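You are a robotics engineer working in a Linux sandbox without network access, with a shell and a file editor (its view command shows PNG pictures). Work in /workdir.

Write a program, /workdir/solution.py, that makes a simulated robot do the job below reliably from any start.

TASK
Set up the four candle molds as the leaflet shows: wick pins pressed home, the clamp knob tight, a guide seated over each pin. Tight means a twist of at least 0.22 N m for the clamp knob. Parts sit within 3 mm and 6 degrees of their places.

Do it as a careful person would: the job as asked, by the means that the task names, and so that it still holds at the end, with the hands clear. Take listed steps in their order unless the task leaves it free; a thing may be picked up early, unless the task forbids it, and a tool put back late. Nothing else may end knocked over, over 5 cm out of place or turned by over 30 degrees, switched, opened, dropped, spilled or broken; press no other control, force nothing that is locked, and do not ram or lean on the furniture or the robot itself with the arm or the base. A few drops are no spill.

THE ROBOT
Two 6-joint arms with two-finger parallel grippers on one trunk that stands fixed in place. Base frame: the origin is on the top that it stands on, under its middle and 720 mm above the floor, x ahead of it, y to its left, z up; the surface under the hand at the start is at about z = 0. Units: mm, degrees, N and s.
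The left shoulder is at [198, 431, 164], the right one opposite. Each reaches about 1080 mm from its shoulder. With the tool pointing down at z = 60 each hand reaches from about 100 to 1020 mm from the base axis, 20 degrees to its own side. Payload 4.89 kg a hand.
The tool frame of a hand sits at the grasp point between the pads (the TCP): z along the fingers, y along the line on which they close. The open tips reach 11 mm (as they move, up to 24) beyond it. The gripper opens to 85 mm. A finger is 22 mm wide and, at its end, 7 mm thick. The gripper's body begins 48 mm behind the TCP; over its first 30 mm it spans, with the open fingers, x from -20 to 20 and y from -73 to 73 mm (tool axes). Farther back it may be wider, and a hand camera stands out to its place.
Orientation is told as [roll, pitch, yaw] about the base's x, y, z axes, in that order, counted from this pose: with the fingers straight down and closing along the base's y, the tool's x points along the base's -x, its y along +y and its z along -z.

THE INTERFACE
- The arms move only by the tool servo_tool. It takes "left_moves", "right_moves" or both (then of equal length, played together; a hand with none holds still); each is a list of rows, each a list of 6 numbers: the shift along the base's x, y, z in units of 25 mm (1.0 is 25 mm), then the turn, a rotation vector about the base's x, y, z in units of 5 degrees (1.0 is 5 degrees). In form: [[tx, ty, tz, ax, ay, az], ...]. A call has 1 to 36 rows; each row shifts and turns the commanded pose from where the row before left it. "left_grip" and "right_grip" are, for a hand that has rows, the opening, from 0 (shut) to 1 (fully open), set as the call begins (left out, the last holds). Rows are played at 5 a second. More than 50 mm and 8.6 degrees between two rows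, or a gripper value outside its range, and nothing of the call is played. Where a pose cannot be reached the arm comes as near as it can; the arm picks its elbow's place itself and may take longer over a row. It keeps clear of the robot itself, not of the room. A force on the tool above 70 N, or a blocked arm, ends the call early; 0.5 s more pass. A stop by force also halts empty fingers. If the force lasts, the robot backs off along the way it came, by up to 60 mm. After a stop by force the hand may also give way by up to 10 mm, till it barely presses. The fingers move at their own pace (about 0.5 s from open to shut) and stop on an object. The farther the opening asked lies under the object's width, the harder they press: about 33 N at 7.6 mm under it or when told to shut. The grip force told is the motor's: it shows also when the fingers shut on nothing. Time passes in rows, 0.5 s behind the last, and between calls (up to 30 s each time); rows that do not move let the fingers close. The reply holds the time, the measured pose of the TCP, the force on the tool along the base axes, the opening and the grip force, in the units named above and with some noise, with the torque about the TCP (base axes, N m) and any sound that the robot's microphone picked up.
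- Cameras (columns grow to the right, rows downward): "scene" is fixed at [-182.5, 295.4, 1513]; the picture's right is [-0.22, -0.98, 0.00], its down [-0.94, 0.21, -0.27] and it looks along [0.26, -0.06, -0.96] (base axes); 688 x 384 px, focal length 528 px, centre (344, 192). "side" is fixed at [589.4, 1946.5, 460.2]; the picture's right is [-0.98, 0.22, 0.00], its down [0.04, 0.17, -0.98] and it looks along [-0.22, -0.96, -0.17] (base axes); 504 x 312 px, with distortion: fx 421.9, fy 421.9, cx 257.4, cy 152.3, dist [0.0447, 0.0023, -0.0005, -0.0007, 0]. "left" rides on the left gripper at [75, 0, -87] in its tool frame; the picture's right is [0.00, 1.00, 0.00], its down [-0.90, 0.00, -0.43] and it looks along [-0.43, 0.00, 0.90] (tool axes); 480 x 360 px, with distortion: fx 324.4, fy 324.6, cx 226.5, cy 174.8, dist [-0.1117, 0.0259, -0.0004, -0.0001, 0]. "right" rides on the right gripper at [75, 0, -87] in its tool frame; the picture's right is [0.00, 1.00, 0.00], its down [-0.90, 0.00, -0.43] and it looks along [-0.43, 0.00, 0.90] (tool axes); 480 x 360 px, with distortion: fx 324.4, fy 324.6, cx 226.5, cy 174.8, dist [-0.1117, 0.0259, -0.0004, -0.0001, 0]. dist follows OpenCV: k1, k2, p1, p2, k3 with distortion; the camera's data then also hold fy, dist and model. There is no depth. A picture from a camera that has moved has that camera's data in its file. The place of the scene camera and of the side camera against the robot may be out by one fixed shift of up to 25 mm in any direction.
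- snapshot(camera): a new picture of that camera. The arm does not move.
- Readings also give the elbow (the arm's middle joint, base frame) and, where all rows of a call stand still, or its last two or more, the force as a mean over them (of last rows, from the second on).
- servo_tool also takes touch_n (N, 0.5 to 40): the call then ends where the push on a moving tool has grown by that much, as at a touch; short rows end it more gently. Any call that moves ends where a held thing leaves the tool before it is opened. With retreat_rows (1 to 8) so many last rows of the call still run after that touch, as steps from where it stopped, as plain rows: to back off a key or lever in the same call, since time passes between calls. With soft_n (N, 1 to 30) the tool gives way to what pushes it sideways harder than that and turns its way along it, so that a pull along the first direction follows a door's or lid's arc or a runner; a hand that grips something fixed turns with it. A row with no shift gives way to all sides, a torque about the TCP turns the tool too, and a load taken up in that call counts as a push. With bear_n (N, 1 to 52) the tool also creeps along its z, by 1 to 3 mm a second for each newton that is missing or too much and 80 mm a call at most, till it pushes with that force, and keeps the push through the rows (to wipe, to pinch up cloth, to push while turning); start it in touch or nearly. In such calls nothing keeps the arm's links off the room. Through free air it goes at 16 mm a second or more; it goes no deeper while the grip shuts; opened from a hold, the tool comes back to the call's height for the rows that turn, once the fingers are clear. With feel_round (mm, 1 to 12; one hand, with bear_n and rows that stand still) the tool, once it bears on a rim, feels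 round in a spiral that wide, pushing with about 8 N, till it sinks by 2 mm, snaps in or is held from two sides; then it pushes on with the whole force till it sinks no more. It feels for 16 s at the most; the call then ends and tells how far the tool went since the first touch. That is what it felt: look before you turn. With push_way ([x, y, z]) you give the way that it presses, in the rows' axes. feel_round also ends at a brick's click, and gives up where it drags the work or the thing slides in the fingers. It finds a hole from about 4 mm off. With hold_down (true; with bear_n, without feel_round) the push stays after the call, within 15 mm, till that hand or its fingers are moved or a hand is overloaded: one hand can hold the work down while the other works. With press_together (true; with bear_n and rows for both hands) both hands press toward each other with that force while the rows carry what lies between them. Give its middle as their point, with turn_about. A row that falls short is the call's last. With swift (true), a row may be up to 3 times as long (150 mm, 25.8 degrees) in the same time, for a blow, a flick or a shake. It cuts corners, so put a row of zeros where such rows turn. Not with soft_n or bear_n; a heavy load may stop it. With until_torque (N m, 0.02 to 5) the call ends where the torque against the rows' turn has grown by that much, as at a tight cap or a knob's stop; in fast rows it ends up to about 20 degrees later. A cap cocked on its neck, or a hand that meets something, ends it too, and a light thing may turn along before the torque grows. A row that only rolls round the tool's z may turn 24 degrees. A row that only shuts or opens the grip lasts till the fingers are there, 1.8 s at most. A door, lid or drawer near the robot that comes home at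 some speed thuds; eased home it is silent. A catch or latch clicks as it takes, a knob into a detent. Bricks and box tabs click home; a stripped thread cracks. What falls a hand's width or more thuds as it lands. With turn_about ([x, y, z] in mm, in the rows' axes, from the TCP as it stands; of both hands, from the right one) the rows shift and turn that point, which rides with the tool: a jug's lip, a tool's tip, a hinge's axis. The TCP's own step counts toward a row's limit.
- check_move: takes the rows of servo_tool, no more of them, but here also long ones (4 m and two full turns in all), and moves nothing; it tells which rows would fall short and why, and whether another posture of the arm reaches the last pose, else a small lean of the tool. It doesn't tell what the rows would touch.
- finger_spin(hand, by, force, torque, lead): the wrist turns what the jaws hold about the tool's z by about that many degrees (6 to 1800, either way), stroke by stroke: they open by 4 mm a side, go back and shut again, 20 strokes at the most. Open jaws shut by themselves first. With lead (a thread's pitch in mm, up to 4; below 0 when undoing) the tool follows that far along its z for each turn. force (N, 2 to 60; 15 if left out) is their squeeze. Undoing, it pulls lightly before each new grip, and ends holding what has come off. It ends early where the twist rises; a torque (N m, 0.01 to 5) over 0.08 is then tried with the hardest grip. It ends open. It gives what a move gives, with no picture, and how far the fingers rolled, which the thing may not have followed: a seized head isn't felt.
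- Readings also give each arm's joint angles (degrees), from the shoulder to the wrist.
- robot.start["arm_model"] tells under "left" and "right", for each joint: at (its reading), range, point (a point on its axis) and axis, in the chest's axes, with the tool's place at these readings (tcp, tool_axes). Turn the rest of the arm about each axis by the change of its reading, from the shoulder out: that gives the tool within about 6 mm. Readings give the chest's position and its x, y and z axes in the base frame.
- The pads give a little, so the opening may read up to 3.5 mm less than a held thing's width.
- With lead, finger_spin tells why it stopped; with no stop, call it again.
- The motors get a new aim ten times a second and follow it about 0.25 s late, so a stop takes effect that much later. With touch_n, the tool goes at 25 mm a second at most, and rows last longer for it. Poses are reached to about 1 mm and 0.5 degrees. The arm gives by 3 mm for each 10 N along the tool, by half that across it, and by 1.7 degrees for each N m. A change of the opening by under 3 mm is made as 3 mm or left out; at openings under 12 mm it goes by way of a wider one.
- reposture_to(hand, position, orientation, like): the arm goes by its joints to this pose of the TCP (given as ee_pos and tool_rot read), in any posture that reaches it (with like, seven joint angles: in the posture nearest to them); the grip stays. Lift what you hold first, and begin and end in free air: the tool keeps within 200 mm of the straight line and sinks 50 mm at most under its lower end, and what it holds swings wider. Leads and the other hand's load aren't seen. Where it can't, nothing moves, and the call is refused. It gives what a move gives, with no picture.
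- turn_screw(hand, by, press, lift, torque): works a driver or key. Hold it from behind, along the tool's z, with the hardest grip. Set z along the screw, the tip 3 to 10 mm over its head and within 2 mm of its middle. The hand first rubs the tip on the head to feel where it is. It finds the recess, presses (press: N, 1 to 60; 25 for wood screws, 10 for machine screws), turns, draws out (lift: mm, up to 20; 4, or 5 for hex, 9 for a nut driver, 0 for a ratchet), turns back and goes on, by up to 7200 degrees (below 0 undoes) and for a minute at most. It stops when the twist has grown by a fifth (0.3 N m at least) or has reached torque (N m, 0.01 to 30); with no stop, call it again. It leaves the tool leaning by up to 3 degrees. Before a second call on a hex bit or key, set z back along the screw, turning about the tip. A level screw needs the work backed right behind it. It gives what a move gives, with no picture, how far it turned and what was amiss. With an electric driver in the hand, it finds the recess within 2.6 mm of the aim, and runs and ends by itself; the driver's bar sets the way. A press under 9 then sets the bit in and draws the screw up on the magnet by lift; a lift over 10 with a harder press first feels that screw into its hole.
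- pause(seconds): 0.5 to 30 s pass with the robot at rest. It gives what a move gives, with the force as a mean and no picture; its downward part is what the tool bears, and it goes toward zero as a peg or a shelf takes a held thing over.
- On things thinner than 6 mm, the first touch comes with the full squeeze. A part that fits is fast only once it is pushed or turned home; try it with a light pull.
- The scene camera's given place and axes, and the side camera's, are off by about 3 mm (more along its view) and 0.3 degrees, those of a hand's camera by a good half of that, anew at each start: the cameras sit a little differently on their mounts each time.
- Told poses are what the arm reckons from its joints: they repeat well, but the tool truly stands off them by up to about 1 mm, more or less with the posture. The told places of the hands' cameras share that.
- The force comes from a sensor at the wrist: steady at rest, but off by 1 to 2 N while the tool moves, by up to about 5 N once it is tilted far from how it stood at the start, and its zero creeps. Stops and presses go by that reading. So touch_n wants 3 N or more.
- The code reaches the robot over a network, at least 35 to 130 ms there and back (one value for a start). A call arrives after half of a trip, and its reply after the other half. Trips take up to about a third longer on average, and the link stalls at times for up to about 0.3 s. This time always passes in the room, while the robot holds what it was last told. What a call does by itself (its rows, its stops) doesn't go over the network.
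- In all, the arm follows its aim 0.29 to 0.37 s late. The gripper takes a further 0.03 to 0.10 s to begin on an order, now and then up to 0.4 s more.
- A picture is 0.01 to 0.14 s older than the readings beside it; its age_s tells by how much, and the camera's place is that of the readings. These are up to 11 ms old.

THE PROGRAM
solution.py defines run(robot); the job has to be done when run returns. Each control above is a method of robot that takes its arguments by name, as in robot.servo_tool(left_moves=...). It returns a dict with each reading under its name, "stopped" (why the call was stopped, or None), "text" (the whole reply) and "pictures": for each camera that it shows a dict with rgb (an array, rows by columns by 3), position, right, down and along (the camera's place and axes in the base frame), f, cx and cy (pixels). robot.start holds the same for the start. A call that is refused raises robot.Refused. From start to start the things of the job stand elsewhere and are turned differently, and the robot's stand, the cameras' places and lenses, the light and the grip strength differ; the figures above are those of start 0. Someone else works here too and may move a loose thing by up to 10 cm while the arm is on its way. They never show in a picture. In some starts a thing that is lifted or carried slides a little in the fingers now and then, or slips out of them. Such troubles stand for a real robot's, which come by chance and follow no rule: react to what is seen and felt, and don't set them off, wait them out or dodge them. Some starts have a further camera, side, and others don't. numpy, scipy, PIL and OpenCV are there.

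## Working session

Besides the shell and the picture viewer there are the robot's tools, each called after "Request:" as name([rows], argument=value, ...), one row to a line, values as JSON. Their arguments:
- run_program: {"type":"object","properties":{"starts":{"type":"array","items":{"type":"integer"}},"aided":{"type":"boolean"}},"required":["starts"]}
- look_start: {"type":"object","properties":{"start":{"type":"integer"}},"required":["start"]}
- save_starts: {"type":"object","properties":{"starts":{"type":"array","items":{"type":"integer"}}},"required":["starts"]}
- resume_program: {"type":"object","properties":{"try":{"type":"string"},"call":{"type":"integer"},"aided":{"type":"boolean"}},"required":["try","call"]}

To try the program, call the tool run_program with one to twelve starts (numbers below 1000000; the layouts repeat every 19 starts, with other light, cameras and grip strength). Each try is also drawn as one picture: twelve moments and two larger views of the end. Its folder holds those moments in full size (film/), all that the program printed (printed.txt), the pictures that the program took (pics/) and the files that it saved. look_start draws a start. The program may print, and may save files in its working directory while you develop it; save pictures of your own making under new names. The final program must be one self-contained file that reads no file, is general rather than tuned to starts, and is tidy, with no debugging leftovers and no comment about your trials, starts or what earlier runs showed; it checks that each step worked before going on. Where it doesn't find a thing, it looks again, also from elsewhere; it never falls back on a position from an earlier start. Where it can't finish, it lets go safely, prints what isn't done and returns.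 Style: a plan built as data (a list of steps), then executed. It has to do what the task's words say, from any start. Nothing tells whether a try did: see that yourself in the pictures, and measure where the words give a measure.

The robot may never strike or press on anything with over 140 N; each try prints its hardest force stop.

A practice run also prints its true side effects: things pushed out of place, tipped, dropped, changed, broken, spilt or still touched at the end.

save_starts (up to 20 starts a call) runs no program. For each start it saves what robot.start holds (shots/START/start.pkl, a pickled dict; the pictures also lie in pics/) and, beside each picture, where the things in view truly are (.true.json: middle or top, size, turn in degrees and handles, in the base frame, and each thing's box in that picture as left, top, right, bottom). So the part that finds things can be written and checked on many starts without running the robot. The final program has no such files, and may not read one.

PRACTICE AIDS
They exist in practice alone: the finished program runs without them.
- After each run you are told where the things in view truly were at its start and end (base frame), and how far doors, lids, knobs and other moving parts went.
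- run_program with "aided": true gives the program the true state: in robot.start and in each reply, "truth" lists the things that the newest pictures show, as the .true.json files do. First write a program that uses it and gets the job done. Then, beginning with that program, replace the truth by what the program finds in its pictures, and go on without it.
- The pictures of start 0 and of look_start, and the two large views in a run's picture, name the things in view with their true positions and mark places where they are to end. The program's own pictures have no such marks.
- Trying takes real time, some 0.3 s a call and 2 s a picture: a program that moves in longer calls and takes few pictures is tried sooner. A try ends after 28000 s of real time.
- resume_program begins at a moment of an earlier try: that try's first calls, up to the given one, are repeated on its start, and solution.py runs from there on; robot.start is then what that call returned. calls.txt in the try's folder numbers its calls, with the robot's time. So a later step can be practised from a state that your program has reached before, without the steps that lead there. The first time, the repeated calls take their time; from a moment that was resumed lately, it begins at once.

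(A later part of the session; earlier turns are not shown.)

```bash
cd /workdir; cat src/40_arms.py src/50_finding.py src/55_locating.py
```

```text
# ---------------------------------------------------------------------------
# Moving one arm, and finding ways for it that keep clear of everything.
# ---------------------------------------------------------------------------

MAST = [post(np.eye(4), 48, 0, 60), block(np.eye(4), (-90, 65), (-25, 25), (70, 108)),
        block(shift(z=100) @ turn(y=-15), (-36, 36), (-36, 36), (0, 1000))]
CRUISE_FLOOR = 150.0        # nothing of a travelling hand or its load hangs lower
HUBS = (560, 420), (430, 520), (650, 520), (340, 460)   # reaches and heights of the wrist for detours
SELF_GAP = 41.0             # the arm keeps this far from its own column and upper arm


class Trouble(Exception):
    """A step did not go as it should."""


class Arm:
    def __init__(self, robot, name):
        self.robot, self.name = robot, name
        first_axis = robot.start["arm_model"][name]["point"][0]
        self.kinematics = Kinematics(np.add(first_axis, robot.start["chest position"]))
        self.snapped = False        # whether something was heard to snap home since it last took a thing
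        self.note(robot.start)
        self.aim = self.pose
        self.tint = None            # of the table, as its camera shows it
        self.mount = np.eye(4)      # the correction of its camera's told place
        self.calibrated = False
        self.held = None            # the thing in its fingers
        self.hold = None            # the way in which it has taken that thing
        self.grip = np.eye(4)       # that thing's pose in the tool frame
        self.attitude = np.eye(4)   # the pose on a level spot in which it can put that thing down

    def note(self, reply):
        def reading(key):
            return np.array(reply[f"{self.name}_{key}"], float)
        self.pose = shift(*reading("ee_pos"))
        self.pose[:3, :3] = Rotation.from_euler("xyz", reading("tool_rot"), degrees=True).as_matrix()
        self.pose = self.pose @ TOOL_DOWN
        self.opening = float(reading("grip_width"))
        self.force = reading("mean force" if f"{self.name}_mean force" in reply else "ft_force")
        self.snapped |= any(line.startswith("heard") and "snap" in line for line in reply["text"].splitlines())
        self.reply = reply

    def play(self, poses, opening=None, **options):
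        """Sends the hand through the poses; returns why it was stopped, or None."""
        poses = list(poses)
        if opening is not None:
            options[f"{self.name}_grip"] = float(np.clip(opening / FULL_OPENING, 0.0, 1.0))
        for first in range(0, len(poses), 36):
            stretch = [self.aim] + poses[first:first + 36]
            rows = [np.r_[(place_of(end) - place_of(start)) / 25, rotation_between(start, end) / 5].round(5).tolist()
                    for start, end in zip(stretch, stretch[1:])]
            self.note(self.robot.servo_tool(**{f"{self.name}_moves": rows}, **options))
            self.aim = self.pose if self.reply["stopped"] else stretch[-1]
            if self.reply["stopped"]: log("   stop", self.name, self.reply["stopped"][:90], self.opening, desc(self.pose @ TOOL_DOWN), self.force, self.reply["clock"])  #dev
            if "hear" in self.reply["text"] or "sound" in self.reply["text"]: log("   SOUND", [l for l in self.reply["text"].splitlines() if "hear" in l or "sound" in l], self.reply["clock"])  #dev
            self.check_load()
            if self.reply["stopped"]:
                return self.reply["stopped"]
        return None

    def check_load(self):
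        """Notices a lost load; fingers that have closed to the opening asked for are empty."""
        if self.held and (self.opening < self.hold.squeeze + 1.0 or "left the tool" in (self.reply["stopped"] or "")):
            thing, self.held = self.held, None
            thing.put("lost", self.pose @ self.grip)
            raise Trouble(f"the {thing.kind.name} has left the {self.name} hand")

    def feel_to(self, pose, force, step=5.0):
        """Goes straight toward a pose until the hand meets a force; returns whether it did."""
        return bool(self.play(along(straight(self.aim, pose), step, 4)[1:], touch_n=force))

    def settle(self, pose):
        """Takes out what the hand stands off a pose that it has been sent to, in free air."""
        for _ in range(3):
            off = place_of(pose) - place_of(self.pose)
            if length(off[:2]) < 0.6 and abs(off[2]) < 0.8 and length(rotation_between(self.pose, pose)) < 0.45:
                break
            self.aim = self.pose
            self.play([*along(straight(self.pose, pose), 10, 4)[1:], pose])
        self.aim = pose

    def stay(self, rows=2, opening=None, **options):
        return self.play([self.aim] * rows, opening, **options)

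    def follow(self, legs, opening=None):
        """Runs along legs through free air, easing to a halt after each."""
        step, swing = (30.0, 6.0) if self.held else (42.0, 7.5)
        poses = []
        for leg in legs:
            stretch = along(leg, step, swing, eased=True)
            poses += [*stretch[1:], stretch[-1]]
        stopped = self.play(poses + (poses[-1:] or [self.aim] * 3), opening)
        if stopped:
            raise Trouble(f"the {self.name} arm was stopped: {stopped}")

    def spheres(self, poses, opening, load=None):
        """Groups of spheres on the arm at tool poses; None if it can't take them all."""
        poses = np.reshape(poses, (-1, 4, 4))
        postures = self.kinematics.postures(poses)
        groups = self.kinematics.links(postures)
        if groups is None or (np.abs(np.diff(postures[:, 5])) > 180).any():
            return None
        groups["hand"] = carried(poses, hand_spheres(opening))
        groups["load"] = carried(poses, np.zeros((0, 4)) if load is None else load)
        return groups

    def body(self, pose):
        """All the spheres of the arm and its load at one pose."""
        postures = self.kinematics.postures(pose)
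        parts = [*(self.kinematics.links(postures, checked=False)).values(),
                 carried(pose[None], hand_spheres(self.opening))]
        return np.concatenate(parts + ([carried(pose[None], self.load())] if self.held else []), 1)

    def column(self):
        """The spheres of the part of it that never moves."""
        return beads(self.kinematics.shoulder - 130 * UP, self.kinematics.shoulder + 15 * UP, 62, 5)[None]

    def load(self):
        return self.held.kind.spheres(self.grip) if self.held else None


class ImaginedArm(Arm):
    """A copy of an arm that moves in thought only."""

    def __init__(self, arm):
        vars(self).update(vars(arm))

    def play(self, poses, opening=None, **options):
        self.pose = self.aim = list(poses)[-1]
        self.opening = self.opening if opening is None else opening


class Space:
    """What one arm has to keep clear of, with its fingers at an opening and a load in them."""

    def __init__(self, arm, blocks, other, opening, load):
        self.arm, self.blocks, self.other, self.opening, self.load = arm, blocks, other, opening, load

    def room(self, poses, near=False):
        """The room to spare at these poses. Near its work, the hand may come close and the load may touch."""
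        groups = self.arm.spheres(poses, self.opening, self.load)
        if groups is None:
            return -np.inf
        hand, load = groups["hand"], groups["load"]
        front = np.concatenate([hand, groups["wrist"]], 1)
        limbs = np.concatenate([groups["upper arm"], groups["forearm"], groups["wrist"]], 1)
        trunk = np.concatenate([groups["column"], groups["upper arm"]], 1)
        tests = [lambda: 10 * (hand[..., 2] - hand[..., 3]).min(),
                 lambda: gap_to_blocks(hand, self.blocks) - (2 if near else 14),
                 lambda: gap_to_blocks(limbs, self.blocks) - 8,
                 lambda: gap_to_blocks(np.concatenate([hand, limbs], 1), MAST) - 6,
                 lambda: gap_between(front, trunk) - SELF_GAP,
                 lambda: gap_between(groups["forearm"], groups["column"]) - SELF_GAP,
                 lambda: gap_between(np.concatenate([hand, load, limbs], 1), self.other) - SELF_GAP]
        if load.size:
            tests += [lambda: gap_between(load, trunk) - 8,
                      lambda: gap_to_blocks(load, MAST + ([] if near else self.blocks)) - (0 if near else 16)]
        least = np.inf
        for test in tests:
            least = min(least, test())
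            if least < 0:
                break
        return least

    def passable(self, leg, near=False):
        poses = along(leg, 10.0 if near else 16.0, 5.0)
        return all(self.room(poses[::stride], near) >= 0 for stride in ((6, 1) if len(poses) > 18 else (1,)))

    def swing(self, start, end):
        """The leg on which the arm's posture changes evenly."""
        first, last = self.arm.kinematics.postures(np.array([start, end]))
        return lambda shares: self.arm.kinematics.poses(first + np.outer(shares, last - first))

    def exits(self, pose):
        """Ways from a pose up to cruising height, each as its corner poses."""
        lowest = min((group[..., 2] - group[..., 3]).min() for group in
                     (carried(pose[None], spheres) for spheres in (hand_spheres(self.opening), self.load)
                      if spheres is not None))
        outward = (place_of(pose) - self.arm.kinematics.shoulder) * (1, 1, 0)
        back = -pose[:3, 2] / max(-pose[2, 2], 0.3)
        for extra in (0, 130, 250):
            rise = CRUISE_FLOOR + extra - lowest
            if rise < 3:
                yield [pose]
                continue
            yield [pose, shift(z=rise) @ pose]
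            for clear in (60, 100):
                if clear < rise:
                    middle = shift(*clear * back) @ pose
                    yield [pose, middle, shift(*outward * 90 / length(outward) + (rise - clear) * UP) @ middle]

    def open_exits(self, pose, most=3):
        ways = (way for way in self.exits(pose)
                if self.room(way[-1], near=len(way) == 1) >= 0
                and all(self.passable(straight(a, b), near=True) for a, b in zip(way, way[1:])))
        return list(itertools.islice(ways, most))

    def hubs(self, pose, most=4):
        """Upright poses high over the table to which the arm can swing from this one."""
        heading, *_, twist = self.arm.kinematics.postures(pose)[0]
        hubs = self.arm.kinematics.poses(np.array([(heading + aside, reach, height, 0, 0, twist)
                                                   for aside in (0, -25, 25, -50, 50) for reach, height in HUBS]))
        return list(itertools.islice((hub for hub in hubs if self.passable(self.swing(pose, hub))), most))

    def way(self, start, end):
        """Legs from one pose to another; None if no clear ones are found."""
        if apart(start, end) < 40 and length(rotation_between(start, end)) < 20:
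            if self.passable(straight(start, end), near=True):
                return [straight(start, end)]
        escapes = (way for way in self.exits(start) if self.room(way[-1]) >= 0)
        ends = self.open_exits(start) or list(itertools.islice(escapes, 1)), self.open_exits(end)
        for by_hubs in (False, True):
            outs, backs = ([(way, [hub]) for way in ways for hub in self.hubs(way[-1])][:6] if by_hubs
                           else [(way, []) for way in ways] for ways in ends)
            for first, last in sorted(itertools.product(range(len(outs)), range(len(backs))), key=sum):
                (out, out_hub), (back, back_hub) = outs[first], backs[last]
                stations = [out[-1], *out_hub, *back_hub, back[-1]]
                swings = [self.swing(a, b) for a, b in zip(stations, stations[1:])]
                if self.passable(swings[len(out_hub)]):
                    return ([straight(a, b) for a, b in zip(out, out[1:])] + swings
                            + [straight(a, b) for a, b in zip(back[::-1], back[-2::-1])])
        return None
# ---------------------------------------------------------------------------
# Finding parts: the pictures are laid flat on the table and searched for each
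# part's marks; where these show, the part's shape is fitted.
# ---------------------------------------------------------------------------

TABLE_FRONT, TABLE_BACK, TABLE_HALF = -60.0, 630.0, 700.0    # the part of the table that is searched
PITCH = 2.5
LEAFLET_HALF, LEAFLET_LENGTH, LEAFLET_LEAN = 210.0, 303.0, 27.7
LEAFLET = Shape([Solid(brick((0, 1), (-LEAFLET_HALF, LEAFLET_HALF), (0, LEAFLET_LENGTH)), "paper")])


def evidence(views, material, points):
    """From 1 where the points show the material to -1 where they show another; 0 where they are hidden."""
    total, weights = np.zeros((2, *points.shape[:2]), np.float32)
    for view in views:
        steepness = np.maximum(view.eye[2] - points[..., 2], 0) / length(points - view.eye)
        weight = view.sees(points) * (steepness ** 10 + 0.002)
        total += weight * (2 * view.read(view.material(material), view.pixels(points)).clip(0, 1) - 1)
        weights += weight
    return total / (weights + 1e-6)


def plane(pose, xs, ys):
    """A grid of points in a pose's own x and y."""
    return apply(pose, np.stack(np.meshgrid(xs, ys, [0.0], indexing="ij"), -1)[:, :, 0])


def marked_places(rest, views, region, level):
    """The places (score, pose) in a region at which the marks show, the plainest first."""
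    xs, ys = (np.arange(low, high, PITCH) for low, high in region)
    maps = [evidence(views, mark.material, plane(shift(z=level + mark.height), xs, ys)) for mark in rest.marks]
    size = max(length(np.array(mark.half)) + mark.radius for mark in rest.marks)
    span = np.arange(-int(size / PITCH) - 4, int(size / PITCH) + 5) * PITCH
    yaws = np.arange(0, rest.period or 1, min(15, 400 / size))
    scores = np.zeros((len(yaws), len(xs), len(ys)), np.float32)
    for score, yaw in zip(scores, yaws):
        for mark, shown in zip(rest.marks, maps):
            inside, band = mark.zones(plane(turn(z=-yaw), span, span)[..., :2])
            for layer, kernel in ((shown, inside / inside.sum()), (np.maximum(shown, 0), band / -band.sum())):
                score += cv2.filter2D(layer, -1, kernel, borderType=cv2.BORDER_CONSTANT) / len(maps)
    best, places = scores.max(0), []
    while best.max() >= 0.22 and len(places) < 25:
        i, j = np.unravel_index(best.argmax(), best.shape)
        place = shift(xs[i], ys[j], level) @ turn(z=yaws[scores[:, i, j].argmax()])
        if level or evidence(views, "table", circle(size + 12, 0, xs[i], ys[j])[None]).clip(0, 1).mean() > 0.25:
            places.append((float(best[i, j]), place))
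        best[np.hypot(*np.meshgrid(xs - xs[i], ys - ys[j], indexing="ij")) < max(25, 0.9 * size)] = -1
    return places


def share_in_view(shape, pose, view):
    return view.sees(apply(pose, shape.corners)).mean()


def refit(kind, shape, pose, views, slack, turns=(0,)):
    """Fits a part's level place, and its turn about the vertical, to the picture that shows it best."""
    view = max(views, key=lambda view: share_in_view(shape, pose, view) ** 4 / length(view.eye - place_of(pose)))
    reach = max(3.0, slack * view.focal[0] / length(view.eye - place_of(pose)))
    pivot = shift(*kind.middle(pose))
    slacks = (slack, slack, 0, 0, 0, slack if kind.period or 3 < tilt_of(pose) < 177 else 0)
    fits = [fit_shape(shape, pivot @ turn(z=yaw) @ inverse(pivot) @ pose, [view], slacks,
                      (reach, max(3.0, reach / 2), 3, 2, 2), pivot) for yaw in turns]
    return max(fits, key=lambda fit: fit.match)


def sightings(kind, views, region, level=0.0):
    """The poses at which parts of a kind rest in a region, the surest first."""
    found = []
    for rest in kind.rests:
        for score, place in marked_places(rest, views, region, level) if rest.marks else ():
            pose = place @ rest.attitude
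            fit = refit(kind, kind.shape_at(pose), pose, views, 5.0, (0, *rest.lookalikes))
            log("   sighting", kind.name, kind.rests.index(rest), round(score, 2), desc(place), round(fit.match, 2), round(fit.seen, 2), level=2)  #dev
            if fit.good(0.4, 0.5) and score + fit.match > 1.05:
                found.append((score + fit.match, fit.pose))
    poses = []
    for _, pose in sorted(found, key=lambda entry: -entry[0]):
        if all(length(kind.middle(pose) - kind.middle(other)) > 30 for other in poses):
            poses.append(pose)
    return poses


def leaflet_pose(views):
    """Where the leaflet's lower edge stands, facing the robot at the back of the table; None if it isn't seen.

    Also how many of that edge's ends the pictures show.
    """
    xs, ys = np.arange(400.0, 740.0, 4.0), np.arange(-700.0, 700.0, 4.0)
    paper, best, pose = evidence(views, "paper", plane(shift(z=3), xs, ys)), 0.45, None
    for yaw in range(-20, 21, 2):
        x, y, _ = np.moveaxis(plane(turn(z=-yaw), np.arange(-112, 113, 4), np.arange(-240, 241, 4)), 2, 0)
        sheet = (abs(x - 10) < 10) & (abs(y) < LEAFLET_HALF)
        around = (abs(x) < 20) & (abs(y) < LEAFLET_HALF + 24) & ~sheet
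        scores = sum(cv2.filter2D(layer, -1, kernel, borderType=cv2.BORDER_CONSTANT)
                     for layer, kernel in ((paper, sheet / sheet.sum()), (paper.clip(0, 1), around / -around.sum())))
        if scores.max() > best:
            i, j = np.unravel_index(scores.argmax(), scores.shape)
            best, pose = scores.max(), shift(xs[i], ys[j]) @ turn(z=yaw) @ turn(y=LEAFLET_LEAN)
    if pose is None:
        return None, 0
    fit = fit_shape(LEAFLET, pose, views, (5, 10, 0, 0, 0, 2), (10, 6, 3, 3))
    corners = apply(fit.pose, brick((0,), (-LEAFLET_HALF, LEAFLET_HALF), (10,)))
    log("   leaflet", desc(pose), desc(fit.pose), round(best, 2), round(fit.match, 2))  #dev
    return fit.pose, np.count_nonzero(sum(view.sees(corners, 10) for view in views))


def table_span(views):
    """How far to the right the table is sure to reach, and how far it may reach to the left."""
    ys = np.arange(-1100.0, 1100.0, 5.0)
    shown = evidence(views, "table", plane(np.eye(4), np.arange(100.0, 620.0, 5.0), ys)).mean(0)
    middles = np.arange(-300.0, 305.0, 5.0)
    scores = np.array([shown[abs(ys - middle) < TABLE_HALF].sum() for middle in middles])
    middle = middles[scores > scores.max() - 1.0].max()
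    return middle - TABLE_HALF, middle + TABLE_HALF
# ---------------------------------------------------------------------------
# Locating a part that may lie in any way, from pictures taken all round it.
# ---------------------------------------------------------------------------

def strays(view, kind, floors):
    """From 1 where a picture shows the kind's material on one of these levels to -1 where it shows another.

    In front of anything else that is known, the material proves nothing.
    """
    plain = (np.abs(view.surface[..., 2:] - floors) < 0.5).any(-1).astype(np.uint8)
    shown = 2 * view.material(kind.material) - 1
    return np.where(cv2.erode(plain, np.ones((7, 7), np.uint8)), shown, np.minimum(shown, 0)) * (view.blind == 0)


def stray_places(view, image, kind):
    """Where the patches of an image of strays lie that are large enough for the kind."""
    count, labels, boxes, _ = cv2.connectedComponentsWithStats((image > 0).astype(np.uint8))
    size = np.ptp(kind.shape.corners, axis=0).max()
    for label in range(1, count):
        if boxes[label, 4] >= 25:
            place = np.median(view.surface[labels == label], 0)
            if length(boxes[label, 2:4]) * length(place - view.eye) / view.focal[0] > 0.35 * size:
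                yield place


def backing(views, images, points):
    """How well the pictures agree that these points belong to a stray part, from -1 to 1."""
    return np.mean([np.prod(view.sample(image, points), 0) for view, image in zip(views, images)], 0)


def filling(shape, count, random):
    """Points spread through a shape, most of them near its skin."""
    volumes = np.array([ConvexHull(solid.corners).volume for solid in shape.solids])
    points = []
    for index in random.choice(len(volumes), 2 * count, p=volumes / volumes.sum()):
        first, second = random.choice(shape.solids[index].corners, 2, replace=False)
        points.append(first + random.uniform(0.05, 0.95) * (second - first))
    bores = [rim for rim in shape.rims if rim.other_end is not None]
    return np.array([point for point in points
                     if all(length((point - rim.centre)[:2]) > rim.radius for rim in bores)][:count])


def backed_poses(kind, views, images, place, most=14):
    """Different poses near a place in which a part would fill what the images show, the likeliest first."""
    random, span = np.random.default_rng(0), np.arange(-140.0, 141.0, 3.5)
    xs, ys, zs = np.meshgrid(span + place[0], span + place[1], np.arange(2.0, 140.0, 3.5))
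    grid = np.stack([xs, ys, zs], -1).reshape(-1, 3)
    scores = backing(views, images, grid)
    if scores.max() < 0.3:
        return []
    seeds, points = grid[scores > 0.6 * scores.max()], filling(kind.shape, 60, random) - kind.shape.middle
    middles, others = seeds[random.integers(len(seeds), size=(2, 1200))]
    axes = others - middles + random.normal(0, 0.5, middles.shape)
    turns = Rotation.from_euler("ZYZ", np.c_[np.arctan2(axes[:, 1], axes[:, 0]), np.arccos(axes[:, 2] / length(axes)),
                                             random.uniform(0, 2 * np.pi, len(axes))]).as_matrix()
    scores = np.full(len(middles), -np.inf)
    for scale in (0.0, *np.geomspace(7.0, 0.7, 24)):
        moved = middles + random.normal(0, scale / 2, middles.shape)
        turned = Rotation.from_rotvec(random.normal(0, scale / length(points).max(), middles.shape)).as_matrix() @ turns
        spread = points @ turned.swapaxes(1, 2) + moved[:, None]
        trial = np.where(spread[..., 2] < 0, -1.0, backing(views, images, spread)).mean(1)
        better = trial > scores
        middles[better], turns[better], scores[better] = moved[better], turned[better], trial[better]
        best = np.argsort(-scores)[:max(250, int(0.85 * len(scores)))]
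        middles, turns, scores = middles[best], turns[best], scores[best]
    poses = np.tile(np.eye(4), (len(scores), 1, 1))
    poses[:, :3, :3], poses[:, :3, 3] = turns, middles - turns @ kind.shape.middle
    log("   backed", kind.name, len(seeds), scores[:3].round(2), level=2)  #dev
    different = []
    for pose in poses[scores > max(0.15, scores[0] - 0.35)]:
        if len(different) < most and all((misfit(pose, other, kind.period) > (8, 8, 18, 18)).any() for other in different):
            different.append(pose)
    return different


def fit_freely(kind, pose, views):
    """Fits a part's whole pose; for a round part, the turn about its axis stays."""
    for slack, reaches in ((6, (10, 6, 4)), (2, (3, 2, 2))):
        fit = fit_shape(kind.shape, pose, views, (slack, slack, slack, 2 * slack, 2 * slack, 2 * slack * (kind.period > 0)),
                        reaches, pose @ shift(*kind.shape.middle))
        pose = fit.pose
    return fit


def is_possible(kind, pose, others):
    """Whether a part can lie so among these things: borne by something, and not sunk into it."""
    if any(other.kind is kind and length(other.middle - kind.middle(pose)) < 12 for other in others):
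        return False
    points = apply(pose, filling(kind.shape, 200, np.random.default_rng(0)))
    gap = gap_to_blocks(np.c_[points, np.zeros(len(points))],
                        [item for other in others for item in other.kind.blocks(other.pose)])
    lowest = apply(pose, kind.shape.corners)[:, 2].min()
    return lowest > -4 and gap > -12 and (lowest < 4 or gap < 7)


def settled(kind, pose):
    """A fitted pose made exact where the part lies on the table; a round part gets its y level."""
    if not kind.period and 2.5 < tilt_of(pose) < 177.5:
        pose = pose @ turn(z=np.degrees(np.arctan2(pose[2, 1], pose[2, 0])))
    if tilt_of(pose) < 2.5 and abs(pose[2, 3]) < 3:
        return shift(*place_of(pose)[:2]) @ turn(z=yaw_of(pose))
    lowest = apply(pose, kind.shape.corners)[:, 2].min()
    return shift(z=-min(lowest, 0.0)) @ pose
```

```bash
cd /workdir; cat src/60_bench.py src/65_search.py
```

```text
# ---------------------------------------------------------------------------
# The bench: what is known of it, and the two arms' travel over it.
# ---------------------------------------------------------------------------

# Postures (heading, reach, height) in which an arm waits while the other works.
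PARKING = [(-110, 400, 460), (-70, 380, 460), (-150, 400, 460), (-40, 400, 460), (-20, 380, 480), (-5, 380, 480),
           (-10, 600, 480), (-10, 330, 600), (15, 600, 500)]
# The back of the table, where other things stand, and the wall behind it.
BACK = [block(np.eye(4), (640, 900), (-2000, 2000), (0, 135)), block(np.eye(4), (790, 900), (-2000, 2000), (0, 1500))]
FOOT, MAST_FOOT = Solid(drum(78, 0, 135)), Solid(drum(50, 0, 70))
BALL = np.r_[circle(0.7, -0.7, corners=8), circle(1, 0, corners=8), circle(0.7, 0.7, corners=8), [UP, -UP]]


class NoWay(Trouble):
    """An arm can't get to a pose."""


class Bench:
    def __init__(self, robot):
        self.robot = robot
        self.arms = [Arm(robot, "left"), Arm(robot, "right")]
        self.things = [Thing(kind) for kind in KINDS for _ in range(kind.count)]
        self.base, self.rack = self.of(base)[0], self.of(rack)[0]
        self.leaflet = None
        self.span = (-530.0, 900.0)     # of the table in y
        body = self.arms[1].body(self.arms[1].pose)[0]
        self.side = min(self.span[0] - 60, (body[:, 1] - body[:, 3]).min() - 20)    # the room is free as far as this y
        self.views = []                 # the pictures of the survey
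        self.doubts = []                # places that have to be looked at closely
        self.shunned = []               # tool poses at which a hand has met something
        self.reviewed = False

    def other(self, arm):
        return self.arms[arm is self.arms[0]]

    def of(self, kind, *states):
        return [thing for thing in self.things if thing.kind is kind and (thing.state in states or not states)]

    def lost(self):
        return [thing for thing in self.things if thing.state == "lost"]

    def standing(self):
        return [thing for thing in self.things if thing.state in ("loose", "fitted")]

    def fitted(self, kind, site):
        return next((thing for thing in self.of(kind, "fitted") if thing.site == site), None)

    def imagined(self, *members):
        """A copy of the bench on which to try things out in thought, and the copies of these arms or things."""
        twins = {thing: copy.copy(thing) for thing in self.things} | {arm: ImaginedArm(arm) for arm in self.arms}
        bench = copy.copy(self)
        bench.things, bench.arms = [twins[thing] for thing in self.things], [twins[arm] for arm in self.arms]
        bench.base, bench.rack = twins[self.base], twins[self.rack]
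        for thing in bench.things:
            thing.carrier = twins.get(thing.carrier)
        for arm in bench.arms:
            arm.held = twins.get(arm.held)
        return bench, *(twins[member] for member in members)

    def without(self, thing):
        """The bench as it would be with one thing gone."""
        bench, thing = self.imagined(thing)
        bench.things.remove(thing)
        return bench

    def shape_of(self, thing):
        """A thing's shape together with all that sits in it."""
        shape = thing.shape
        for other in self.standing():
            if other.carrier is thing:
                shape += (other.shape.hiding() if other.kind is pin else other.shape).moved(other.relative)
        if thing is self.base:
            shape = sum((rim for site, rim in enumerate(OPEN_POCKETS) if not self.fitted(seal, site)), shape)
        return shape

    def solids(self, ignore=None):
        """What is known to stand on the table, each solid with its pose, but for one thing and what sits in it."""
        fixtures = [(FOOT, shift(*arm.kinematics.shoulder[:2])) for arm in self.arms] + [(MAST_FOOT, np.eye(4))]
        if self.leaflet is not None:
            fixtures.append((LEAFLET.solids[0], self.leaflet))
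        return fixtures + [(solid, thing.pose) for thing in self.standing() for solid in thing.shape.solids
                           if ignore is None or ignore not in (thing, thing.carrier)]

    def on_table(self, points):
        x, y = points[..., 0], points[..., 1]
        return (TABLE_FRONT < x) & (x < TABLE_BACK) & (self.span[0] < y) & (y < self.span[1])

    def shuns(self, pose):
        return any(length(place_of(pose) - place_of(other)) < 20 and length(rotation_between(pose, other)) < 25
                   for other in self.shunned)

    def mishap(self, pose, what):
        """The trouble to raise where a hand has met something on its way to a pose."""
        self.shunned.append(pose)
        self.doubts.append(place_of(pose) * (1, 1, 0))
        return Trouble(what)

    def blocks(self, ignore=()):
        if self.leaflet is None:
            leaflet = block(shift(500) @ turn(y=LEAFLET_LEAN), (0, 30), (-2000, 2000), (0, LEAFLET_LENGTH))
        else:
            leaflet = block(self.leaflet, (0, 30), (-LEAFLET_HALF - 2, LEAFLET_HALF + 2), (0, LEAFLET_LENGTH))
        return (BACK + [block(np.eye(4), (-900, 900), (-2000, self.side), (0, 1500)), leaflet]
                + [item for thing in self.standing() if thing not in ignore for item in thing.kind.blocks(thing.pose)])

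    def space(self, arm, opening=None, ignore=(), other_at=None):
        """The room for an arm; unless the other's pose is given, that one is taken to make way."""
        other = self.other(arm)
        return Space(arm, self.blocks(ignore), other.column() if other_at is None else other.body(other_at),
                     arm.opening if opening is None else opening, arm.load())

    def parkings(self, arm):
        """The poses in which this arm can wait clear of the room."""
        space = self.space(arm)
        poses = arm.kinematics.poses(np.array([(*posture, 0, 0, posture[0] / 3) for posture in PARKING], float))
        return (pose for pose in poses if space.room(pose) >= 0)

    def go(self, arm, pose, opening=None, then=()):
        """Brings the hand to a pose; the other arm first makes way for that and for the poses to follow."""
        other = self.other(arm)
        alone = self.space(arm, opening)
        if alone.room(pose, near=True) < 0 or alone.way(arm.aim, pose) is None:
            raise NoWay(f"the {arm.name} hand has no room where it is to go")
        for attempt in range(2):
            for parked in itertools.chain([other.aim], self.parkings(other)):
                space = self.space(arm, opening, other_at=parked)
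                if Space(arm, [], space.other, space.opening, space.load).room([pose, *then], near=True) < 0:
                    continue
                legs = space.way(arm.aim, pose)
                aside = [] if parked is other.aim else legs and self.space(other, other_at=arm.aim).way(other.aim, parked)
                if legs and aside is not None:
                    if aside:
                        other.follow(aside)
                    return self.arrive(arm, legs, opening, then)
            if attempt == 0:
                self.park(arm)
        raise NoWay(f"the {arm.name} arm finds no clear way")

    def arrive(self, arm, legs, opening, then):
        """Runs along legs; where work is to follow, the last one down among the parts is felt along."""
        above, pose = legs[-1](np.array([0.0, 1.0]))
        guarded = len(then) > 0 and above[2, 3] > pose[2, 3] + 15
        arm.follow(legs[:-1] if guarded else legs, opening)
        if guarded and arm.play(along(legs[-1], 5, 4)[1:], touch_n=10):
            arm.follow([straight(arm.aim, above)])
            raise self.mishap(then[0], f"the {arm.name} hand met something on its way down")
        arm.settle(pose)

    def can_go(self, arm, pose, then=(), opening=None):
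        bench, arm = self.imagined(arm)
        try:
            bench.go(arm, pose, opening, then)
        except NoWay:
            return False
        return True

    def park(self, arm):
        space = self.space(arm, other_at=self.other(arm).aim)
        legs = next(filter(None, (space.way(arm.aim, pose) for pose in self.parkings(arm))), None)
        if legs:
            arm.follow(legs)

    def look(self, arm):
        """A picture from the hand's camera, without the robot."""
        reply = self.robot.snapshot(camera=arm.name)
        LOG["truth"] = reply.get("truth")  #dev
        picture = reply["pictures"][arm.name]
        if arm.tint is None:
            arm.tint = table_tint(picture)
        view, other = View(picture, arm.tint, arm.mount), self.other(arm)
        links = arm.kinematics.links(arm.kinematics.postures(arm.pose), checked=False)
        spheres = np.r_[links["column"][0], links["upper arm"][0], other.body(other.pose)[0]]
        spheres = spheres[(spheres[:, 2] > 130) & (spheres[:, 3] > 14) & (view.local(spheres[:, :3])[:, 2] > 0)]
        view.blind = (view.silhouette([apply(arm.pose, body) for body in finger_bodies(arm.opening)], 4)
                      | view.silhouette([sphere[:3] + sphere[3] * BALL for sphere in spheres])
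                      | view.silhouette([item.corners for item in MAST[1:]]))
        view.arm = arm
        keep(self, arm, view, picture)  #dev
        return view
# ---------------------------------------------------------------------------
# Looking the table over, checking on what is known, and searching for what is lost.
# ---------------------------------------------------------------------------

# Where the hands' cameras look over the table from: (arm, x, y, z, the tool's yaw, its lean).
VIEWPOINTS = [(0, 400, 400, 520, 0, 25), (0, 330, 620, 420, 35, 45), (0, 300, 170, 480, 0, 42),
              (1, 400, -400, 520, 0, 25), (1, 300, -170, 480, 0, 42), (1, 300, 0, 470, 0, -12),
              (1, 230, -60, 450, -90, 10), (1, 420, -150, 420, 45, 45), (1, 300, -330, 480, -90, -10),
              (1, 330, -330, 480, -55, -5), (0, 230, 60, 450, 90, 10), (0, 420, 150, 420, -45, 45),
              (0, 290, 470, 480, 90, 0), (0, 300, 300, 470, 0, -12), (1, 300, -300, 470, 0, -12)]
FIRST_ROUND = 6     # so many of them are always taken
# Where they look at one place from: (the camera's distance, its height, the tool's lean).
RINGS, OVERHEAD = [(175, 245, -10), (150, 380, 4)], (-50, 430, 25)
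CAMERA_IN_TOOL = (75.0, 0.0, -87.0)


def seeing_from(x, y, z, yaw, lean):
    """The tool's pose that has its camera at this place."""
    return tool_at(x, y, z, yaw, lean) @ shift(*np.negative(CAMERA_IN_TOOL))


def nearest_arms(bench, place):
    return sorted(bench.arms, key=lambda arm: length((arm.kinematics.shoulder - place)[:2]))


def unladen(view):
    """A view without what its own hand holds."""
    arm = view.arm
    return view.without(arm.held.kind.shape.mask(arm.pose @ arm.grip, view, 5)) if arm.held else view


def look_from(bench, arm, pose):
    """A picture taken with the hand at a pose; None if it can't get there."""
    opening = arm.opening if arm.held else FULL_OPENING
    if bench.space(arm, opening).room(pose) < 0:
        return None
    try:
        bench.go(arm, pose)
    except NoWay:
        return None
    if arm.opening < opening - 3:
        arm.stay(3, opening)
    return unladen(bench.look(arm))


def look_round(bench, place, rings, most):
    """Pictures of a place from different sides."""
    views, yaws = [], []
    arms = sorted(nearest_arms(bench, place), key=lambda arm: arm.held is not None)
    for (distance, height, lean), arm in itertools.product(rings, arms):
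        poses = {yaw: seeing_from(*apply(shift(*place) @ turn(z=yaw), (-distance, 0, height)), yaw, lean)
                 for yaw in range(0, 360, 30)}
        while poses and len(views) < most:
            yaw = min(poses, key=lambda yaw: twist_cost(arm, poses[yaw]))
            pose = poses.pop(yaw)
            if all(abs(wrap(yaw - other)) > 75 for other in yaws) and (view := look_from(bench, arm, pose)):
                views.append(view)
                yaws.append(yaw)
    return views


def twist_cost(arm, pose):
    """Grows as the wrist has to turn far, or near to its stops."""
    now, then = arm.kinematics.postures(np.array([arm.pose, pose]))[:, 5]
    return np.nan_to_num(abs(then - now) / 30 + max(0.0, abs(then) - 140) / 3, nan=100.0)


def take_stock(bench):
    """Works out from the survey's pictures where the parts rest."""
    for thing in bench.things:
        thing.put("lost", None)
    for kind in KINDS:
        views = bench.views
        covers = [(LEAFLET, bench.leaflet), (BASE, bench.base.pose)]
        for shape, pose in [cover for cover in covers if cover[1] is not None]:
            views = [view.without(shape.mask(pose, view)) for view in views]
        poses = [pose for pose in sightings(kind, views, ((TABLE_FRONT - 30, TABLE_BACK), bench.span))
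                 if is_free(bench, kind, pose)]
        for thing, pose in zip(bench.of(kind), poses):
            thing.put("loose", pose)
    stock_rack(bench)


def is_free(bench, kind, pose):
    """Whether a part at this pose is on the table, and not under the leaflet."""
    middle = kind.middle(pose)
    x, y, _ = (-1, 0, 0) if bench.leaflet is None else apply(inverse(bench.leaflet), middle)
    return bench.on_table(middle) and (x < 0 or abs(y) > LEAFLET_HALF + 10)


def stock_rack(bench):
    for thing, slot in zip(bench.of(pin), RACK_SLOTS):
        if thing.pose is None and bench.rack.state == "loose":
            thing.put("loose", bench.rack.pose @ slot, bench.rack)


def is_surveyed(bench):
    return bench.leaflet is not None and len(bench.views) >= FIRST_ROUND


def survey(bench):
    """Looks over the table from one place after another until the leaflet and all the parts are seen."""
    for index, *camera in VIEWPOINTS:
        view = look_from(bench, bench.arms[index], seeing_from(*camera))
        if view is None:
            continue
        bench.views.append(view)
        bench.span = table_span(bench.views)
        bench.side = min(bench.side, bench.span[0] - 60)
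        leaflet, ends = leaflet_pose(bench.views)
        if ends == 2 or len(bench.views) >= FIRST_ROUND:
            bench.leaflet = leaflet
        if is_surveyed(bench):
            take_stock(bench)
        log("  looked", view.arm.name, len(bench.views), "lost:", [thing.kind.name for thing in bench.lost()] * is_surveyed(bench), bench.span, ends)  #dev
        if not bench.lost():
            return


def is_calibrated(bench, index):
    return bench.arms[index].calibrated


def calibrate(bench, index):
    """Learns how a hand's camera sits on its mount by looking at the base from all round."""
    arm, (x, y, _) = bench.arms[index], place_of(bench.base.pose)
    poses = [tool_at(x, y, height, yaw) for yaw, height in zip(range(-180, 180, 72), (320, 175, 175, 320, 175))]
    poses.sort(key=lambda pose: arm.kinematics.postures(pose)[0, 5])
    views = list(filter(None, (look_from(bench, arm, pose) for pose in poses)))
    if len(views) < 3:
        raise Trouble(f"the {arm.name} camera can't be brought round the base")
    fit = fit_shape(bench.shape_of(bench.base), bench.base.pose, views, (10, 10, 0, 0, 0, 5), (12, 8, 4, 2, 2),
                    mount_slack=(3, 3, 3, 0.3, 0.3, 0.3))
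    log("  mount", arm.name, len(views), desc(fit.mount), desc(fit.pose), round(fit.match, 2))  #dev
    if not fit.good(0.7):
        raise loss(bench.base)
    arm.mount, arm.calibrated = arm.mount @ fit.mount, True
    bench.base.put("loose", fit.pose)
    for view in bench.views:
        if view.arm is arm:
            view.pose = view.pose @ fit.mount
    for thing in bench.standing():
        if thing.carrier is None and thing is not bench.base:
            fit = refit(thing.kind, thing.shape, thing.pose, bench.views, 4.0)
            if fit.good(0.5):
                thing.put("loose", fit.pose)


def loss(thing):
    """The trouble to raise where a thing is not at its place."""
    thing.put("lost", thing.pose)
    return Trouble(f"the {thing.kind.name} is not where it should be")


def sight(bench, thing, view, slack):
    """Whether a picture shows a thing within some slack of its pose; a loose thing's pose is corrected."""
    fit = refit(thing.kind, bench.shape_of(thing), thing.pose, [view.among(bench.solids(thing))], slack)
    log("  sight", thing.kind.name, desc(inverse(thing.pose) @ fit.pose), round(fit.match, 2), round(fit.seen, 2))  #dev
    if not fit.good(0.55 if tilt_of(thing.pose) < 3 and thing is not bench.base else 0.45, 0.1):
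        return False
    if thing.state == "fitted":
        return (misfit(fit.pose, thing.pose, thing.kind.period) < (3, 3, 5, 5)).all()
    thing.put("loose", fit.pose)
    return True


def is_exposed(bench, thing):
    """Whether a thing shows on its own, and could have been moved on its own."""
    if thing.state == "loose":
        return thing.carrier is None
    covers = {seal: bench.fitted(pin, thing.site), tube: bench.fitted(plate, None), plate: bench.fitted(knob, None)}
    return thing.kind is not pin and not covers.get(thing.kind)


def locate(bench, kind, views, place):
    """The pose of a part of this kind that the pictures show near a place and that is not known yet, or None."""
    region = [(centre - 200, centre + 200) for centre in place[:2]]
    if not kind.holds:
        poses = sightings(kind, views, region)
        if kind is base and bench.fitted(plate, None):
            rise = bench.fitted(plate, None).relative[2, 3]
            poses += [shift(z=-rise) @ pose for pose in sightings(plate, views, region, rise)]
        return next(iter(poses), None)
    views = [view.among(bench.solids()) for view in views]
    images = [strays(view, kind, floors(bench)) for view in views]
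    guesses = sightings(kind, views, region)[:kind.count] + backed_poses(kind, views, images, place)
    over = shift(*kind.shape.middle) @ turn(x=180) @ shift(*-kind.shape.middle)
    guesses += [pose @ over for pose in guesses[:5] if kind is not pin]
    fits = [fit_freely(kind, pose, views) for pose in guesses]
    for fit in sorted(fits, key=lambda fit: fit.points * (0.5 - fit.match))[:5]: log("   fit", kind.name, desc(fit.pose), round(tilt_of(fit.pose)), round(fit.match, 2), round(fit.seen, 2), fit.points, is_possible(kind, fit.pose, bench.standing()))  #dev
    fits = [fit for fit in fits if fit.good(0.55, 0.25) and is_possible(kind, fit.pose, bench.standing())
            and is_free(bench, kind, fit.pose)]
    return settled(kind, max(fits, key=lambda fit: fit.points * (fit.match - 0.4)).pose) if fits else None


def floors(bench):
    """The heights of the plain, level tops on which a part may lie."""
    return np.array([0.0, 18.0] + [thing.pose[2, 3] + 5 for thing in bench.of(plate, "fitted")])


def lodge(bench, thing, pose):
    """Notes where a thing was found; one that lies on its seat counts as fitted."""
    kind = thing.kind
    if not kind.holds and thing.pose is not None:
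        pose = aligned(pose, thing.pose, kind.period)
    if kind is pin and tilt_of(pose) > 90:
        pose = pose @ END_OVER_END
    log("  found", kind.name, desc(pose), round(tilt_of(pose)))  #dev
    thing.put("loose", pose)
    thing.fast = False
    stock_rack(bench)
    for slot in RACK_SLOTS if kind is pin and bench.rack.state == "loose" else ():
        if (misfit(pose, bench.rack.pose @ slot, 0) < (4, 30, 6, 1)).all():
            thing.put("loose", bench.rack.pose @ slot, bench.rack)
    for site in FITTINGS[kind].sites if kind.holds and has_base(bench) else ():
        seat = aligned(seat_of(bench, kind, site), pose, kind.period)
        if not bench.fitted(kind, site) and (misfit(pose, seat, kind.period) < FITTINGS[kind].leeway).all():
            thing.put("fitted", pose if kind is knob else seat, bench.base, site)


def examine(bench, place):
    """Looks at a place from all round: checks on the things known near it, and locates lost ones."""
    log("  examine", place.round())  #dev
    among_pins = bench.of(pin, "fitted") and length((place - bench.base.middle)[:2]) < 100
    views = look_round(bench, np.r_[place[:2], 70 if among_pins else 25], RINGS, 4)
    if not views:
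        return
    for thing in bench.standing():
        if length((thing.middle - place)[:2]) < 180 and is_exposed(bench, thing):
            showing = [view for view in views if share_in_view(thing.shape, thing.pose, view) > 0.8]
            if len(showing) > 1 and not any(sight(bench, thing, view, 4.0) for view in showing):
                print(loss(thing))
    for kind in KINDS:
        for thing in bench.of(kind, "lost"):
            pose = locate(bench, kind, views, place)
            if pose is None:
                break
            lodge(bench, thing, pose)


def clues(bench):
    """Places at which lost things may be: where they were last, then where pictures from above show something."""
    last = [thing.middle for thing in bench.lost() if thing.pose is not None]
    yield from last
    centre = last[0] if last else np.zeros(3)
    sweep = sorted(VIEWPOINTS, key=lambda viewpoint: length(viewpoint[1:3] - centre[:2]))
    for view in filter(None, itertools.chain(
            (view for place in last for view in look_round(bench, place * (1, 1, 0), [OVERHEAD], 2)),
            (look_from(bench, bench.arms[index], seeing_from(*camera)) for index, *camera in sweep))):
        for kind in KINDS:
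            if bench.of(kind, "lost"):
                view = view.among(bench.solids())
                image = strays(view, kind, floors(bench)) * bench.on_table(view.surface)
                for place in sorted(stray_places(view, image, kind), key=lambda place: length(place - centre))[:3]:
                    if bench.of(kind, "lost"):
                        yield place


def has_base(bench):
    return bench.base.state != "lost"


def all_found(bench):
    return not bench.lost() and not bench.doubts


def search(bench):
    """Examines one place after another until nothing is lost."""
    examined = []
    while bench.doubts:
        examined.append(bench.doubts.pop())
        examine(bench, examined[-1])
    for place in clues(bench) if bench.lost() else ():
        if all(length((place - other)[:2]) > 50 for other in examined):
            examined.append(place)
            examine(bench, place)
        if not bench.lost():
            return
    if bench.lost():
        raise Trouble("not found: " + ", ".join(thing.kind.name for thing in bench.lost()))
```

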